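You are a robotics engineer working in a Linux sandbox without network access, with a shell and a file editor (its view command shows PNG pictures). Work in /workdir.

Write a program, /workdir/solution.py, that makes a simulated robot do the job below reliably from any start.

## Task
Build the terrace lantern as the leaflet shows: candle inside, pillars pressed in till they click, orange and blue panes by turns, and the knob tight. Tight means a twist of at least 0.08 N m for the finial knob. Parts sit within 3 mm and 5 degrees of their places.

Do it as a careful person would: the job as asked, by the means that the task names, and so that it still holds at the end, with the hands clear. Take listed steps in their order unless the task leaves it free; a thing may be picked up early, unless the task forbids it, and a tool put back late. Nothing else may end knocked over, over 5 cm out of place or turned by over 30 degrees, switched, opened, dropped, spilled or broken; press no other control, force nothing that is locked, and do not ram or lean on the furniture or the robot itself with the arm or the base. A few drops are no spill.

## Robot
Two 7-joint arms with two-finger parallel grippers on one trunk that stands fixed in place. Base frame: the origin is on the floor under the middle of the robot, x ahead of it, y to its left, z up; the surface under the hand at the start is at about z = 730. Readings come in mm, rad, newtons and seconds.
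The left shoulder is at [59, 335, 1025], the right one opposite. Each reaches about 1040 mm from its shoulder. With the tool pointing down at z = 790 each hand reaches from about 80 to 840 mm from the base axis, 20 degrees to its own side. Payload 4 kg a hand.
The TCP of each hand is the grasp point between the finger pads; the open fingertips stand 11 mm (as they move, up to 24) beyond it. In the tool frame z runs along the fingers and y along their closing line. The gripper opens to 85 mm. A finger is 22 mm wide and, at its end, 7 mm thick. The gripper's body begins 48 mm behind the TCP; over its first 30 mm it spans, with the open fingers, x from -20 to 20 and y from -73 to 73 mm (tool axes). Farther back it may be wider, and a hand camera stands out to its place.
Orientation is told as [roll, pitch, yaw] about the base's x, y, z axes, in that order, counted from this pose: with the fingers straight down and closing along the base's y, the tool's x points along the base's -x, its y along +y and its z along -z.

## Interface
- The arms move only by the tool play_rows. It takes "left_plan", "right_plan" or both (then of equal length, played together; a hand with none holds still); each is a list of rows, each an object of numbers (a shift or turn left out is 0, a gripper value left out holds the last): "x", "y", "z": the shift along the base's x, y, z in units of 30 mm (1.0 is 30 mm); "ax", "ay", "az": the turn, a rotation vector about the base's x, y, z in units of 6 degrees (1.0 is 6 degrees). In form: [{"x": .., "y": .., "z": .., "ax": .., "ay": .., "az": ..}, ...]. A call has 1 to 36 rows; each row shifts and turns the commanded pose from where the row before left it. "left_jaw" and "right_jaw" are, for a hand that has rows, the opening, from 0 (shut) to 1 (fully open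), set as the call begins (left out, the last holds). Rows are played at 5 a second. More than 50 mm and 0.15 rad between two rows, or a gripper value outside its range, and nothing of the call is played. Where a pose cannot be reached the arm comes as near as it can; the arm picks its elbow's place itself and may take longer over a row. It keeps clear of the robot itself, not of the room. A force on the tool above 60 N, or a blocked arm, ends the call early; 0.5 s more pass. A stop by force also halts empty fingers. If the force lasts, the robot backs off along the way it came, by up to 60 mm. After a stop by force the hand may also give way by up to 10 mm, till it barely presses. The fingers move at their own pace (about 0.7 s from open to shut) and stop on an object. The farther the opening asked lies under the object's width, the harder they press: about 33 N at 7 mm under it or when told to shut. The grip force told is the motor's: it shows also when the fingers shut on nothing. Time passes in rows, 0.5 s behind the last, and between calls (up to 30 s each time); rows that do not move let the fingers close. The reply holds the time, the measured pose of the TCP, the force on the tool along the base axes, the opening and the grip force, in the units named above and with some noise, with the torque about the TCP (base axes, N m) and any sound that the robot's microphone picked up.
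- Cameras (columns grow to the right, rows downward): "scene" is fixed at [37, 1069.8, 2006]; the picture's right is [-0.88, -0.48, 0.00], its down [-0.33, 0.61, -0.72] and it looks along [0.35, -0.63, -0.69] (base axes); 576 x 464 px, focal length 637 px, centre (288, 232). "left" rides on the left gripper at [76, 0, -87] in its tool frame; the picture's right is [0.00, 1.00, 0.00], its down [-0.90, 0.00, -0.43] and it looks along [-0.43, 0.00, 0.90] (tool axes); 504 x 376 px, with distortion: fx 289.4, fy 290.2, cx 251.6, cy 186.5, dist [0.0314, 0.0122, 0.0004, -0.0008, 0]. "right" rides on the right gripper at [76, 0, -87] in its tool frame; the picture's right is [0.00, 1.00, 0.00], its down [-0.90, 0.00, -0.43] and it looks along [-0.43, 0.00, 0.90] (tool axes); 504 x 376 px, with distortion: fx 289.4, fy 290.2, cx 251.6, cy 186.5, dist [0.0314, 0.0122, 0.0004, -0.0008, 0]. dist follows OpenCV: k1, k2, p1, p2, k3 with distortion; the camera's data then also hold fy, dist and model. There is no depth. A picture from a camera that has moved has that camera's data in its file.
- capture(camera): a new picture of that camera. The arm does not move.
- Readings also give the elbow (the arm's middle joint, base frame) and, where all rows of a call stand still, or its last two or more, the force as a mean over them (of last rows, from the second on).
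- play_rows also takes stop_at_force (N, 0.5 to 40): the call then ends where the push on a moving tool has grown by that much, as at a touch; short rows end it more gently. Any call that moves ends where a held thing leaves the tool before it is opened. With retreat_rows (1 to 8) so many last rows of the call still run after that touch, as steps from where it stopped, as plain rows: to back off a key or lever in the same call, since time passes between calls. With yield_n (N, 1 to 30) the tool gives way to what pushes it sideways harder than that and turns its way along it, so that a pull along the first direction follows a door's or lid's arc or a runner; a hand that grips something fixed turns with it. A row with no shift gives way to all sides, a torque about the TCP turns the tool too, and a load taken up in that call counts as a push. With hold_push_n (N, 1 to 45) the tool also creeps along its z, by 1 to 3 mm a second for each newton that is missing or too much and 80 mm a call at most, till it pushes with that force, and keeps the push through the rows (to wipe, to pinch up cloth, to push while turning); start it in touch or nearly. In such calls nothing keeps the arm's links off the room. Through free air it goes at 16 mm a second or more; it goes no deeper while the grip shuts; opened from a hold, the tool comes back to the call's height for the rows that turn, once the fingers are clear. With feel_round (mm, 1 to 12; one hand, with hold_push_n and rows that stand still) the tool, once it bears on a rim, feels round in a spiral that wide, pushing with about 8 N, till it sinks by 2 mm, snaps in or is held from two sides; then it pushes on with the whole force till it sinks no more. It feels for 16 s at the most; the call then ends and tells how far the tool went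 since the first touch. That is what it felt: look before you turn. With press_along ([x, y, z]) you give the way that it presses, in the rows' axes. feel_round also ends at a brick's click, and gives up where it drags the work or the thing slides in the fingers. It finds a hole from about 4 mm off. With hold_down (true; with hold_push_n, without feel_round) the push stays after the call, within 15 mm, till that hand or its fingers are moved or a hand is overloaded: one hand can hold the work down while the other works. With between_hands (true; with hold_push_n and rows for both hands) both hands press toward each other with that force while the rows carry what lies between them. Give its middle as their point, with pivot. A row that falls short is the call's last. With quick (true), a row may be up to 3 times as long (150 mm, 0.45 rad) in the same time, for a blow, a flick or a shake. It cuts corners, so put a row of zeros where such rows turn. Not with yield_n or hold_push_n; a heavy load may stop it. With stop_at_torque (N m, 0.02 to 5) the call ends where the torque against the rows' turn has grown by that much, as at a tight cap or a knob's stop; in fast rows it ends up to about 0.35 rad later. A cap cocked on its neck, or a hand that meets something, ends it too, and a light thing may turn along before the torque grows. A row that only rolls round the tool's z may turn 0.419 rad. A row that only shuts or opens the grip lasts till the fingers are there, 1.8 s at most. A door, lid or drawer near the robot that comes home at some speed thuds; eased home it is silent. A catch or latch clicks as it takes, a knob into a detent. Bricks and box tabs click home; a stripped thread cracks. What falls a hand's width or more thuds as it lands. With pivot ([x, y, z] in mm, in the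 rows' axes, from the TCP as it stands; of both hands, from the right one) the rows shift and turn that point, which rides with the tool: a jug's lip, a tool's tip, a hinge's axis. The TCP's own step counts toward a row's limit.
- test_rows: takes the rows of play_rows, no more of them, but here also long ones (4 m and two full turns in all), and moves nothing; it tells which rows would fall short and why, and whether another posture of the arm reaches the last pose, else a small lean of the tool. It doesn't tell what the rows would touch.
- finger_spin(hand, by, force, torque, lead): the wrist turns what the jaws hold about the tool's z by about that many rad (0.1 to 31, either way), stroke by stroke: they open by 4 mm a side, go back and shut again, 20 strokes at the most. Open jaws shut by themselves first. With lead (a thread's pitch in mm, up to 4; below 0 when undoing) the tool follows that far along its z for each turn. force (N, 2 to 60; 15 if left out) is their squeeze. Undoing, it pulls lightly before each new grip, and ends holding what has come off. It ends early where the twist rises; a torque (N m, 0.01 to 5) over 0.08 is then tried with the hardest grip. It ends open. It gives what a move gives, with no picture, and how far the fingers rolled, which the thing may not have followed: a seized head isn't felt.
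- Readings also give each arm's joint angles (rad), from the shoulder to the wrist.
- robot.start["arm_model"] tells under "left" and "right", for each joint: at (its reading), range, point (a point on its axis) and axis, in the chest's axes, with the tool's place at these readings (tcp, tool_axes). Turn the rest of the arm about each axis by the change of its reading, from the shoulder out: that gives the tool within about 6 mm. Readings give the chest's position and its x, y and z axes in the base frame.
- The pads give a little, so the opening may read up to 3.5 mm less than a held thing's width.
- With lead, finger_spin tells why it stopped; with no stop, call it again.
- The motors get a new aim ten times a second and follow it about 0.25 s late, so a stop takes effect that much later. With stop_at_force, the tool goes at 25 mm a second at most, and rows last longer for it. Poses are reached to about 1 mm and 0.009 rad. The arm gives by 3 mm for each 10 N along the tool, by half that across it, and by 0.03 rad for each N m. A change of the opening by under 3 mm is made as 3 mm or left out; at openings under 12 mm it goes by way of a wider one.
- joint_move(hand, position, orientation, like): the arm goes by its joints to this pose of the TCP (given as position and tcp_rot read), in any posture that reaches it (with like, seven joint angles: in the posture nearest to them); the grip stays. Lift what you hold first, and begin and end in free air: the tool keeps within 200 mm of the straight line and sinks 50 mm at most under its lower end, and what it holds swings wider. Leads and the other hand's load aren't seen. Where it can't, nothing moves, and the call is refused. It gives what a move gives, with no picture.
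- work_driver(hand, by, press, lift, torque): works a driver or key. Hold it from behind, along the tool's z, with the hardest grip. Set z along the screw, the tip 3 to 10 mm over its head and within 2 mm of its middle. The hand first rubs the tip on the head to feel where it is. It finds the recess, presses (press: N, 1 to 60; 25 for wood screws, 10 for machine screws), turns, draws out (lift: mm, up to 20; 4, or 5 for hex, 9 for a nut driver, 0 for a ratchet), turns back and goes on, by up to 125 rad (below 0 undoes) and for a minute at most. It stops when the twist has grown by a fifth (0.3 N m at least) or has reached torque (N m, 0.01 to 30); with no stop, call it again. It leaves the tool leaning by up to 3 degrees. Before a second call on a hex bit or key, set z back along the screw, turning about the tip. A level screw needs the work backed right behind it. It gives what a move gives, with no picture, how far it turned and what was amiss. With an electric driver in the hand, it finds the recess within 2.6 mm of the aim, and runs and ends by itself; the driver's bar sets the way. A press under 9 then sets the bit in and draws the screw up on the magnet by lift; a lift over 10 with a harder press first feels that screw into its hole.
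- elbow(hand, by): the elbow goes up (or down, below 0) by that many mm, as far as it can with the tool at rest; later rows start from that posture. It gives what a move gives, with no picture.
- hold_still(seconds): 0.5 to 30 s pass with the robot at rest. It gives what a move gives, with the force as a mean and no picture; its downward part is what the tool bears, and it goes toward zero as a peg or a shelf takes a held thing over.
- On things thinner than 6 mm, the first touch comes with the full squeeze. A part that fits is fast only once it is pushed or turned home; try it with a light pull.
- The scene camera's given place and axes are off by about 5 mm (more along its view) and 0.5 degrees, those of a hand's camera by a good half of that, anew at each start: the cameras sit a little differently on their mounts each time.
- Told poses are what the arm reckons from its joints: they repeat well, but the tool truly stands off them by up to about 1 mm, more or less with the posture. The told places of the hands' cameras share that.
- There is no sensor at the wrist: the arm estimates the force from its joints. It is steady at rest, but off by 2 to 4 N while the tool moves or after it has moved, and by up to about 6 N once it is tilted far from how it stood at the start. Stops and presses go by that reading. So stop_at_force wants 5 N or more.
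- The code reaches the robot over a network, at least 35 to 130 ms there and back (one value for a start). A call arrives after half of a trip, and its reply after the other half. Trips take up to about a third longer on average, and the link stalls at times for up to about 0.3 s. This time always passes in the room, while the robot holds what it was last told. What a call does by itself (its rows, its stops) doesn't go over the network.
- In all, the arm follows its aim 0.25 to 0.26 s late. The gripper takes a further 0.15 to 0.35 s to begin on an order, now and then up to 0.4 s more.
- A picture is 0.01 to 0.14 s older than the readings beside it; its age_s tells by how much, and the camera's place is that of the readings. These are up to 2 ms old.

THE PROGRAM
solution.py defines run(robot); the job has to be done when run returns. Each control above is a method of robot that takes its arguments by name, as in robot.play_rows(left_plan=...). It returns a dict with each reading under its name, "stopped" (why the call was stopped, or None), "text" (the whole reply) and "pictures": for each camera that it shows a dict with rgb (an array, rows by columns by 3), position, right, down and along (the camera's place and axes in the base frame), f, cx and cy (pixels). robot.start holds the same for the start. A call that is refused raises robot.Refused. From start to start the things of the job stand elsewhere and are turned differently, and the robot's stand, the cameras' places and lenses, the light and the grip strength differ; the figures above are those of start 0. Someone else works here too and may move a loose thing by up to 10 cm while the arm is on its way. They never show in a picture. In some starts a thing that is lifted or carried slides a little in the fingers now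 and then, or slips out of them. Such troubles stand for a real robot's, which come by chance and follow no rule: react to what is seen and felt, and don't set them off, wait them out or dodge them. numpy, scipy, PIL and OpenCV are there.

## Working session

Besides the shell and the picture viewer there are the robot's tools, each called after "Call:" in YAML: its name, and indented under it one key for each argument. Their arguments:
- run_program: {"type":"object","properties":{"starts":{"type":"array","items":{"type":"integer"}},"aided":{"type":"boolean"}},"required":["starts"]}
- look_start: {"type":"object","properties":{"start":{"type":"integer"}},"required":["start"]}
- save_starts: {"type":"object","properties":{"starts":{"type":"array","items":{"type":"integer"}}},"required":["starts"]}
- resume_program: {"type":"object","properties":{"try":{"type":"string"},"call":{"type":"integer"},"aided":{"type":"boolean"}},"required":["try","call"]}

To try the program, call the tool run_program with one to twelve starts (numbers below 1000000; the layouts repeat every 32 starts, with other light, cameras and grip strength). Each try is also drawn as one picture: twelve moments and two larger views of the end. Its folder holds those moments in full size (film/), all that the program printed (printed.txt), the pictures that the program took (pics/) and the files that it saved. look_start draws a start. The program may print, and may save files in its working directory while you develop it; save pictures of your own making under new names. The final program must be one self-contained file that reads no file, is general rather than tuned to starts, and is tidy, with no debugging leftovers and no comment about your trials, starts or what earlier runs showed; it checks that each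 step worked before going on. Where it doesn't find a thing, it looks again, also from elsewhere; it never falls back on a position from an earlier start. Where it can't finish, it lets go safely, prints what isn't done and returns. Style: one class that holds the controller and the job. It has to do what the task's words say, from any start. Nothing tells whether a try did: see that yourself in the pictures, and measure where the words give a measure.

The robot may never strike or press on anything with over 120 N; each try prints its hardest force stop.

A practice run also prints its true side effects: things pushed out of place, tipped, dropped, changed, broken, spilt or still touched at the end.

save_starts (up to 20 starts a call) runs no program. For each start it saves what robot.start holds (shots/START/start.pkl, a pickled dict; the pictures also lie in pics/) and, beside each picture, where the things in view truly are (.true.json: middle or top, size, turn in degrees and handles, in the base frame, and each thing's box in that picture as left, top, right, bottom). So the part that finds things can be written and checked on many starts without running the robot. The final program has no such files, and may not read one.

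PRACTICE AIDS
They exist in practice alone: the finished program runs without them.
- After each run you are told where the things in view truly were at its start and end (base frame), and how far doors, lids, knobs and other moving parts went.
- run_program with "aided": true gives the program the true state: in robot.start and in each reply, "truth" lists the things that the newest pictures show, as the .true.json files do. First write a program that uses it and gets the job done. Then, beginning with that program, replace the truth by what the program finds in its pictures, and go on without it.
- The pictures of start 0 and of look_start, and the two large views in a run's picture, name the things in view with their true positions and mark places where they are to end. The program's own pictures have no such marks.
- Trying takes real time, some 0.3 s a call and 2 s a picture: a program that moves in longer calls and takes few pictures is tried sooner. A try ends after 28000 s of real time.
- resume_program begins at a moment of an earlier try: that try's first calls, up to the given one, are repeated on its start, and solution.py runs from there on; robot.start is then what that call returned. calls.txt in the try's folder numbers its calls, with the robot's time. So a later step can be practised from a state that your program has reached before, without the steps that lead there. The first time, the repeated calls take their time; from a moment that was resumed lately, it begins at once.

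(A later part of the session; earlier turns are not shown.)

```bash
cd /workdir/dev && cat q4.py; cat log.py; cat mkd.sh
```

```text
    # ------------------------------------------------------------------ finding

    def overlook(self, point):
        self.face(at(point, BOARD), CAMERA + 420 * GAZE)
        return self.see()

    def find_base(self):
        for point in ((640, 60), (640, 260), (640, -140), (760, 60)):
            view = self.overlook(point)
            for base in self.search("base", [view]):
                if np.median(self.spot_sockets(view, base, 3)[1]) > 0.25:
                    return altered(base, yaw=wrap(base.yaw, 60))
        raise Trouble("the base is not to be seen")

    def measure(self, base):
        """Looks at the base from two heights with the hand rolled both ways, to true the camera up."""
        views = []
        for distance, rolls in ((230, (100, -200)), (135, (200, -100))):
            if views:
                self.move((at(base.place, RIM) - distance * self.aim[1][:, 2], self.aim[1]))
            else:
                self.face(at(base.place, RIM), distance * UP)
                self.postures[self.hand] = self.state[self.hand + "_joint angles"]
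            views.append(self.see())
            for degrees in rolls:
                self.roll(degrees)
                views.append(self.see())
        self.bases[self.hand] = self.calibrate(base, views)

    def lookouts(self, hand):
        """Points of the board at which a hand may look: its own half first."""
        base, side = self.bases[hand].place, 1 if hand == "left" else -1
        return [base + [x, side * y, 0] for x, y in ((-115, 190), (-115, -20), (-20, 110), (-150, 90), (-20, 250))]

    def survey(self):
        """Finds the base, trues both cameras up on it, and finds all the parts."""
        base, views = self.find_base(), []
        for hand in HANDS:
            self.use(hand)
            self.measure(base)
            views += [self.overlook(point) for point in self.lookouts(hand)[:1 + (hand == "right")]]
        self.fixed.append(self.bases["left"])
        for kind, (_, _, wood) in RACKS.items():
            racks = self.search(kind, views)[:3] or self.seek(kind)
            contents = [self.unpack(rack, views) for rack in racks]
            best = np.argmax([min(part.score for part in parts) for parts in contents])
            self.fixed.append(altered(racks[best], pieces=wood))
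            self.loose += contents[best]
        for kind in ("roof", "cup", "candle", "cowl", "knob"):
            self.loose.append((self.spot(kind, views) or self.seek(kind))[0])

    def spot(self, kind, views):
        taken = [part for part in self.loose + self.fixed if part.colour == KIT[kind][0]]
        return [part for part in self.search(kind, views, taken) if part.score > 0.72]

    def seek(self, kind, near=None):
        """Looks for a kind of part from one place after another, and notes which other parts have been moved."""
        points = [(self.hand, near - 60 * X)] if near is not None else []
        hands = sorted(HANDS, key=lambda hand: hand != self.hand)
        points += [(hand, point) for share in (slice(0, 2), slice(2, 5)) for hand in hands for point in self.lookouts(hand)[share]]
        for hand, point in points:
            self.use(hand)
            views = [self.overlook(point)]
            found = self.spot(kind, views)
            if found:
                return found
        raise Trouble(f"the {kind} is not to be seen")

    # ------------------------------------------------------------------ handling

    def holds(self, plan):
        return abs(self.gap - plan.grip.width) < min(3, plan.grip.width / 2)

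    def inspect(self, plan):
        """Looks at the plan's part from just above its grip. True if it lies as the plan has it."""
        part, yaw = plan.part, plan.part.yaw + plan.side
        axes = tool(yaw, plan.lean)
        place = placed(part, plan.grip.height * UP) - axes @ plan.held
        self.use(plan.hand)
        self.travel(place + 50 * UP - 0.9 * max(plan.lean - 25, 0) * heading(yaw), axes, opening=plan.grip.opening)
        views = [self.see()]
        guesses = [part] + [model(part.kind, part.place, 180, rest) for rest in range(len(KIT[part.kind][3])) if part.slack[4]]
        seen = self.ranked(self.fit(guess, views, (8, 5, 3, 2.5)) for guess in guesses)
        self.loose = [other for other in self.loose if other is not part]
        if not seen:
            self.loose.append(self.seek(part.kind, part.place)[0])
            return False
        self.loose.append(seen[0])
        plan.part, plan.lean = seen[0], plan.lean + (part.tilt - seen[0].tilt) * heading(plan.side)[0]
        return apart(seen[0].place, part.place) < 8 and abs(wrap(seen[0].yaw - part.yaw)) < 15 and abs(seen[0].tilt - part.tilt) < 12

    def take(self, plan):
        part, grip = plan.part, plan.grip
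        axes, point = tool(part.yaw + plan.side, plan.lean), placed(part, grip.height * UP)
        place = point - axes @ plan.held
        top = placed(part, np.vstack(part.pieces))[:, 2].max()
        self.move((place + (top - point[2] + 22) * UP, axes), stride=25)
        self.centre(place, axes, np.zeros(3))
        self.lower(place[2] + grip.feel, force=8, stride=5)
        if grip.feel:
            self.lower(place[2] - grip.feel, stride=2)
        if self.pose()[0][2] > place[2] + 4:
            raise Trouble(f"something is in the way to the {part.kind}")
        self.grasp(max(grip.width - 12, 0))
        now, facing = self.pose()
        plan.held = (point - now) @ facing * [1, 0, 1]
        if self.holds(plan):
            self.rise(now[2] + 25, stride=6)
        if self.holds(plan):
            self.rise(self.ceiling(plan.hang), stride=22)
        if not self.holds(plan):
            raise Trouble(f"the {part.kind} is not in the fingers")

    def centre(self, place, axes, offset):
        """Trims the hand's place till the point at `offset` from it stands over where it would at that pose."""
        for _ in range(3):
            now, facing = self.pose()
            error = at(place + offset - now - facing @ axes.T @ offset, 0)
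            if np.linalg.norm(error) < 0.35:
                return
            self.play([np.r_[0.7 * error, 0, 0, 0], STILL])

    def aim_at(self, plan):
        """Carries the part over its goal, and returns the goal's place as this hand finds it."""
        goal, (yaw, lean) = plan.goal, plan.last
        rolled = lean < -25
        yaw, lean = (yaw + 180, -lean) if rolled else (yaw, lean)
        place = goal.place + self.bases[self.hand].place - self.bases["left"].place
        over = at(place - 35 * heading(yaw), self.ceiling(plan.hang))
        if goal.rim and goal.kind in ("cowl", "knob"):
            self.travel(over - 0.9 * max(lean - 25, 0) * heading(yaw), tool(yaw, lean), plan.hang, stride=30)
            under = self.fit(self.fixed[-1], [self.see()])
            if under.score < 0.6:
                raise Trouble(f"the {under.kind} does not show on the lantern")
            place = at(under.place, place[2])
        if rolled:
            self.travel(over, tool(yaw, lean), plan.hang, stride=30)
            self.flip()
        return place

    def put(self, plan):
        """Sets the held part down at its goal, feeling for the seat where it meets the rim."""
        goal, grip, axes = plan.goal, plan.grip, tool(*plan.last)
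        middle = self.aim_at(plan)
        place = placed(altered(goal, place=middle), grip.height * UP) - axes @ plan.held
        foot = middle - np.abs(np.vstack(goal.pieces)[:, 2]).max() * (not goal.tilt) * UP - place
        over = place + (goal.rim + 7) * UP
        if goal.rim and "pane" in goal.kind:
            aside = over - 7 * heading(goal.yaw) * np.sign(heading(goal.yaw)[0])
            self.travel(aside + 95 * UP, axes, plan.hang, stride=30)
            if self.holds(plan):
                self.move((aside, axes), (over, axes), stride=20)
        else:
            self.travel(over + 20 * UP, axes, plan.hang, stride=30)
            self.lower(over[2], force=8, stride=5)
        if not self.holds(plan):
            raise Trouble(f"the {goal.kind} has slipped out of the fingers")
        self.centre(place, axes, foot)
        self.clicked = False
        bottom = place[2] + (grip.drop if goal.rim else 0)
        self.lower(bottom - 5, stride=3)
        if goal.rim and self.pose()[0][2] > (bottom + place[2] + goal.rim) / 2 and not self.feel(plan, bottom):
            raise Trouble(f"the {goal.kind} does not go into its seat")
        if goal.rim and goal.kind == "pillar":
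            self.press(place[2])
        if not self.holds(plan):
            raise Trouble(f"the {goal.kind} has slipped out of the fingers")
        now, facing = self.pose()
        plan.end = now + facing @ plan.held
        self.release(plan)

    def feel(self, plan, bottom):
        """Slides a part about on the rim of its seat till it sinks in. True if it is in."""
        start = self.pose()[0]
        if "pane" not in plan.goal.kind:
            self.play([STILL] * 2, hold_push_n=8, feel_round=4, press_along=[0, 0, -1])
            held = "held from two sides" in str(self.state["stopped"]) + self.state["text"]
            self.lower(bottom - 5, stride=3)
            return held or self.pose()[0][2] < start[2] - 0.6 * plan.goal.rim
        for angle, length in ((90, 2), (0, 2), (60, 2.5), (120, 2.5), (30, 3), (150, 3)):
            shares = np.array([0, 0.33, 0.66, 1, 1, 0.66, 0.33, 0, -0.33, -0.66, -1, -1, -0.5, 0])[:, None]
            path = np.vstack([self.aim[0], start - 3.5 * UP + shares * length * heading(plan.goal.yaw + angle)])
            self.play([np.r_[step, 0, 0, 0] for step in np.diff(path, axis=0)], touching=True)
            if self.pose()[0][2] < start[2] - 2:
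                self.lower(bottom - 5, stride=3)
                return True
        return False

    def press(self, height):
        """Presses a held pillar down till it clicks."""
        for force in (16, 24, 32):
            if not self.clicked:
                self.lower(height - 18, force, stride=2)
        if not self.clicked:
            raise Trouble("the pillar does not click")

    def release(self, plan):
        self.grasp(min(plan.grip.opening, plan.grip.width + 14))
        self.rise(self.aim[0][2] + 30, stride=15)
        if plan.last[1] < -25:
            self.rise(self.ceiling(40))
            self.flip()

    def put_back(self, plan):
        """Sets a held part down where it was taken from."""
        part = plan.part
        axes = tool(part.yaw + plan.side, plan.lean)
        place = placed(part, plan.grip.height * UP) - axes @ plan.held
        self.travel(place + 45 * UP, axes, plan.hang, stride=30)
        self.lower(place[2] - 3, stride=3)
        self.grasp(plan.grip.opening)

    def carry(self, plan):
        """Carries a plan out. False if the part has turned out to lie otherwise, and nothing was touched."""
        if not self.inspect(plan):
            return False
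        try:
            self.take(plan)
            self.put(plan)
        except Trouble:
            self.rise(self.ceiling(plan.hang), stride=15)
            if abs(wrap(bearing(self.aim[1][:, 1]) + 90 - bearing(self.arm(self.hand, *self.aim)))) > 125:
                self.flip()
            if self.holds(plan):
                self.put_back(plan)
            raise
        self.loose = [other for other in self.loose if other is not plan.part]
        (self.fixed if plan.goal.rim else self.loose).append(plan.goal)
        return True

    # ------------------------------------------------------------------ the job

    def bring(self, choose, *reasons):
        """Carries out the plans that are chosen till one seats its part or none is needed; chooses anew after a mishap."""
        trouble = Trouble("a part does not stay in its place")
        for _ in range(7):
            try:
                plan = choose(*reasons)
                if not plan or self.carry(plan) and (plan.goal.rim or choose == self.early_move):
                    return plan
            except Trouble as error:
                trouble = error
        raise trouble

    def tighten(self, plan):
        """Screws the knob down, stroke by stroke, till it stops the hand twice in a row."""
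        hand, lean, first, last = self.stroke(plan.goal)
        centre = at(plan.end + self.bases[hand].place - self.bases[plan.hand].place, plan.end[2] - 3)
        axes = tool(first, lean)
        place = centre - axes @ [-2, 0, self.fingertip(plan.grip.width) - 9]
        self.use(hand)
        self.travel(place + 30 * UP, axes, opening=38)
        if self.lower(place[2], force=8):
            raise Trouble("the knob does not stand on its stud")
        stops = 0
        for _ in range(int(3000 / (first - last))):
            self.grasp(12)
            if not self.holds(plan):
                raise Trouble("the knob is not on its stud")
            self.go(self.aim[0] - 2 * UP, touching=True)
            turned = self.swing(centre, last - first, 4 if stops else 8, touching=True, stop_at_torque=0.25)
            angle = wrap(first - bearing(self.pose()[1][:, 1]) - 90)
            self.grasp(38)
            stops = 0 if turned else stops + 1 if angle < 30 else 1
            if stops == 2:
                return
            if angle > 20:
                self.swing(centre, angle, 20, quick=True)
            self.move((place, axes))
        raise Trouble("the knob does not get tight")

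    def goals(self):
        """The parts as they are to stand, in the leaflet's order, and the farther ones of a kind first."""
        base = self.bases["left"]
        goals = [seated(kind, base.place) for kind in ("cup", "candle")]
        goals += [seated("pillar", socket) for socket in sorted(self.sockets(base), key=lambda socket: -socket[0])]
        for kind, angles in (("orange pane", (0, 120, 240)), ("blue pane", (60, 300, 180))):
            goals += [seated(kind, base.place + APOTHEM * heading(base.yaw + angle), base.yaw + angle) for angle in angles]
        return goals + [seated(kind, base.place, base.yaw) for kind in ("roof", "cowl", "knob")]

    def run(self):
        left = ["everything"]
        try:
            for self.hand in reversed(HANDS):
                self.flip()
                if self.hand == "right":
                    self.park()
            self.survey()
            goals = self.goals()
            left = [goal.kind for goal in goals] + ["tightening the knob"]
            for goal in goals:
                if goal is goals[2]:
                    for index in (-2, -1):
                        self.bring(self.early_move, goals[index], goals[2:index])
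                plan = self.bring(self.next_move, goal)
                left.pop(0)
            self.tighten(plan)
        except (Trouble, self.robot.Refused) as trouble:
            print(f"Not done: {', '.join(left)} ({trouble}).")
        self.grasp(min(self.gap + 14, 85))
        self.park()


def run(robot):
    Lantern(robot).run()


import pickle, time
class Dev(Lantern):
    shots=[]; INHAND=False
    def say(s,*a): print('%.0f'%s.state['time'],*a,file=open('log.txt','a'),flush=True)
    def q(s): return 'q'+','.join('%.1f'%a for a in np.array(s.state[s.hand+'_joint angles'])[[2,4,5,6]])
    def unwind(s,a,h):
        s.say('  UNWIND',s.q()); super().unwind(a,h); s.say('  ->',s.q(),s.gap)
    def flip(s):
        q=s.q(); super().flip(); s.say('  flip',q,s.q())
    def see(s):
        r=s.robot.capture(camera=s.hand); s.truth=r.get('truth'); shot=r['pictures'][s.hand]
        s.shots.append(dict(shot=dict(shot),hand=s.hand,pose=s.pose(),gap=s.gap,mount=s.mounts[s.hand].copy(),time=s.state['time']))
        return s.develop(s.hand,shot,s.pose(),s.gap)
    def play(s,steps,opening=None,touching=False,**k):
        ok=super().play(steps,opening,touching,**k); t=s.state['text']
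        ex=[x[:110] for x in t.split('\n') if ('heard' in x and 'snap' not in x) or 'out of reach' in x or 'went since' in x or ('stopped' in x and 'stop_at_force' not in k and 'stop_at_torque' not in k)]
        if 'stop_at_force' in k and s.state['stopped'] and 'force on the tool changed' not in t: ex.append(str(s.state['stopped'])[:110])
        if ex: s.say('    !',s.hand[0],s.pose()[0],ex)
        return ok
    def measure(s,b):
        super().measure(b); b=s.bases[s.hand]; s.say('base',s.hand,b.place.round(1),'%.2f'%b.yaw,s.mounts[s.hand][:3].round(1))
    def survey(s):
        super().survey(); s.say('found',' '.join('%s(%.0f,%.0f,y%.0f,t%.0f,s%.2f)'%(p.kind[:4],*p.place[:2],p.yaw,p.tilt,p.score) for p in s.loose[12:]),''.join(p.kind[0] for p in s.loose[:12]),'%.2f'%min(p.score for p in s.loose[:12]))
    def seek(s,kind,near=None):
        s.say('  SEEK',kind,near); r=super().seek(kind,near); s.say('  FOUND',r[0].place.round(0),'y%.0f t%.0f s%.2f'%(r[0].yaw,r[0].tilt,r[0].score)); return r
    def inspect(s,p):
        old=p.part; ok=super().inspect(p); s.note=['#%d d%s s%.2f'%(len(s.shots)-1,(p.part.place-old.place)[:2].round(1),p.part.score)]; 
        if not ok: s.say('  MOVED',old.kind,s.note)
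        return ok
    def take(s,p):
        h=p.held.copy(); 
        s.note.append(s.q())
        try: super().take(p)
        finally: s.note.append('held%s gap%.1f/%.0fN'%((p.held-h)[[0,2]].round(1),s.gap,s.state[s.hand+'_grip_force']))
    def aim_at(s,p):
        r=super().aim_at(p); s.mid=r; s.cur=p
        if p.goal.kind in('cowl','knob') and p.goal.rim: s.note.append('under%s'%(r-s.bases[s.hand].place)[:2].round(1))
        return r
    def off(s):
        p=s.cur; now,R=s.pose(); return (now+R@p.held-placed(altered(p.goal,place=s.mid),p.grip.height*UP)).round(1)
    def centre(s,place,axes,offset):
        super().centre(place,axes,offset)
        if s.INHAND and np.any(offset):
            s.see(); T=s.truth.get('things',[]) if isinstance(s.truth,dict) else s.truth or []
            w=s.mid+s.off(); T=[t for t in T if np.linalg.norm(t['centre']-w)<30 and s.cur.goal.kind.split()[-1] in t['name'].split()[-1]]
            s.note.append('true%s'%[((t['centre']-w).round(1).tolist(),t['tilt']) for t in T])
    def feel(s,p,b):
        s.note.append('RIM%s'%s.off()); r=super().feel(p,b); s.note.append('felt:%s'%r); return r
    def press(s,h):
        s.note.append('in%s%s'%(s.off(),'c'*s.clicked)); super().press(h)
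    def release(s,p):
        s.note.append('end%s %s'%(s.off(),s.q())); super().release(p)
    def carry(s,p):
        tag='%s%s%s %s%.0f/%.0f>%.0f/%.0f'%('' if p.goal.rim else '~',p.part.kind[:4],'E'*bool(p.grip.drop),p.hand[0],wrap(p.part.yaw+p.side),p.lean,wrap(p.last[0]),p.last[1]); s.note=[]
        try: ok=super().carry(p)
        except Trouble as e: s.say('TROUBLE',tag,*s.note,e); raise
        if ok: s.say(tag,*s.note)
        return ok
    def swing(s,c,deg,stride,**k):
        r=super().swing(c,deg,stride,**k)
        if 'stop_at_torque' in k: s.say('  stroke',r,'yaw %.0f'%wrap(bearing(s.pose()[1][:,1])+90),'z%.1f'%s.pose()[0][2],s.state[s.hand+'_force'],s.state[s.hand+'_ft_torque'],s.gap,s.q())
        return r
    def run(s):
        t0=time.process_time()
        try: super().run()
        finally: s.say('END cpu %.0f'%(time.process_time()-t0)); pickle.dump(s.shots,open('shots.pkl','wb'))
def run(robot):
    Dev(robot).run()
#!/bin/bash
cd /workdir/dev; cat q0.py q1.py q2.py q3.py q4.py log.py > ../solution.py; [ -n "$1" ] && sed -i 's/INHAND=False/INHAND=True/' ../solution.py; python -m py_compile ../solution.py
```

```bash
cd /workdir/dev; ls /workdir /workdir/runs | head -80
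```

```text
/workdir:
__pycache__
dev
pics
runs
shots
solution.py
start0
v

/workdir/runs:
002_start1
004_start1
005_start1
006_start1
007_start1
008_start1
009_start1
010_start1
011_start1
012_start1
013_start1
014_start1
015_start20
015_start3
016_start100
016_start101
016_start102
016_start103
016_start109
016_start110
016_start115
016_start119
016_start122
016_start123
016_start125
016_start96
017_start1
017_start20
018_start1
018_start100
018_start101
018_start109
018_start123
018_start20
```

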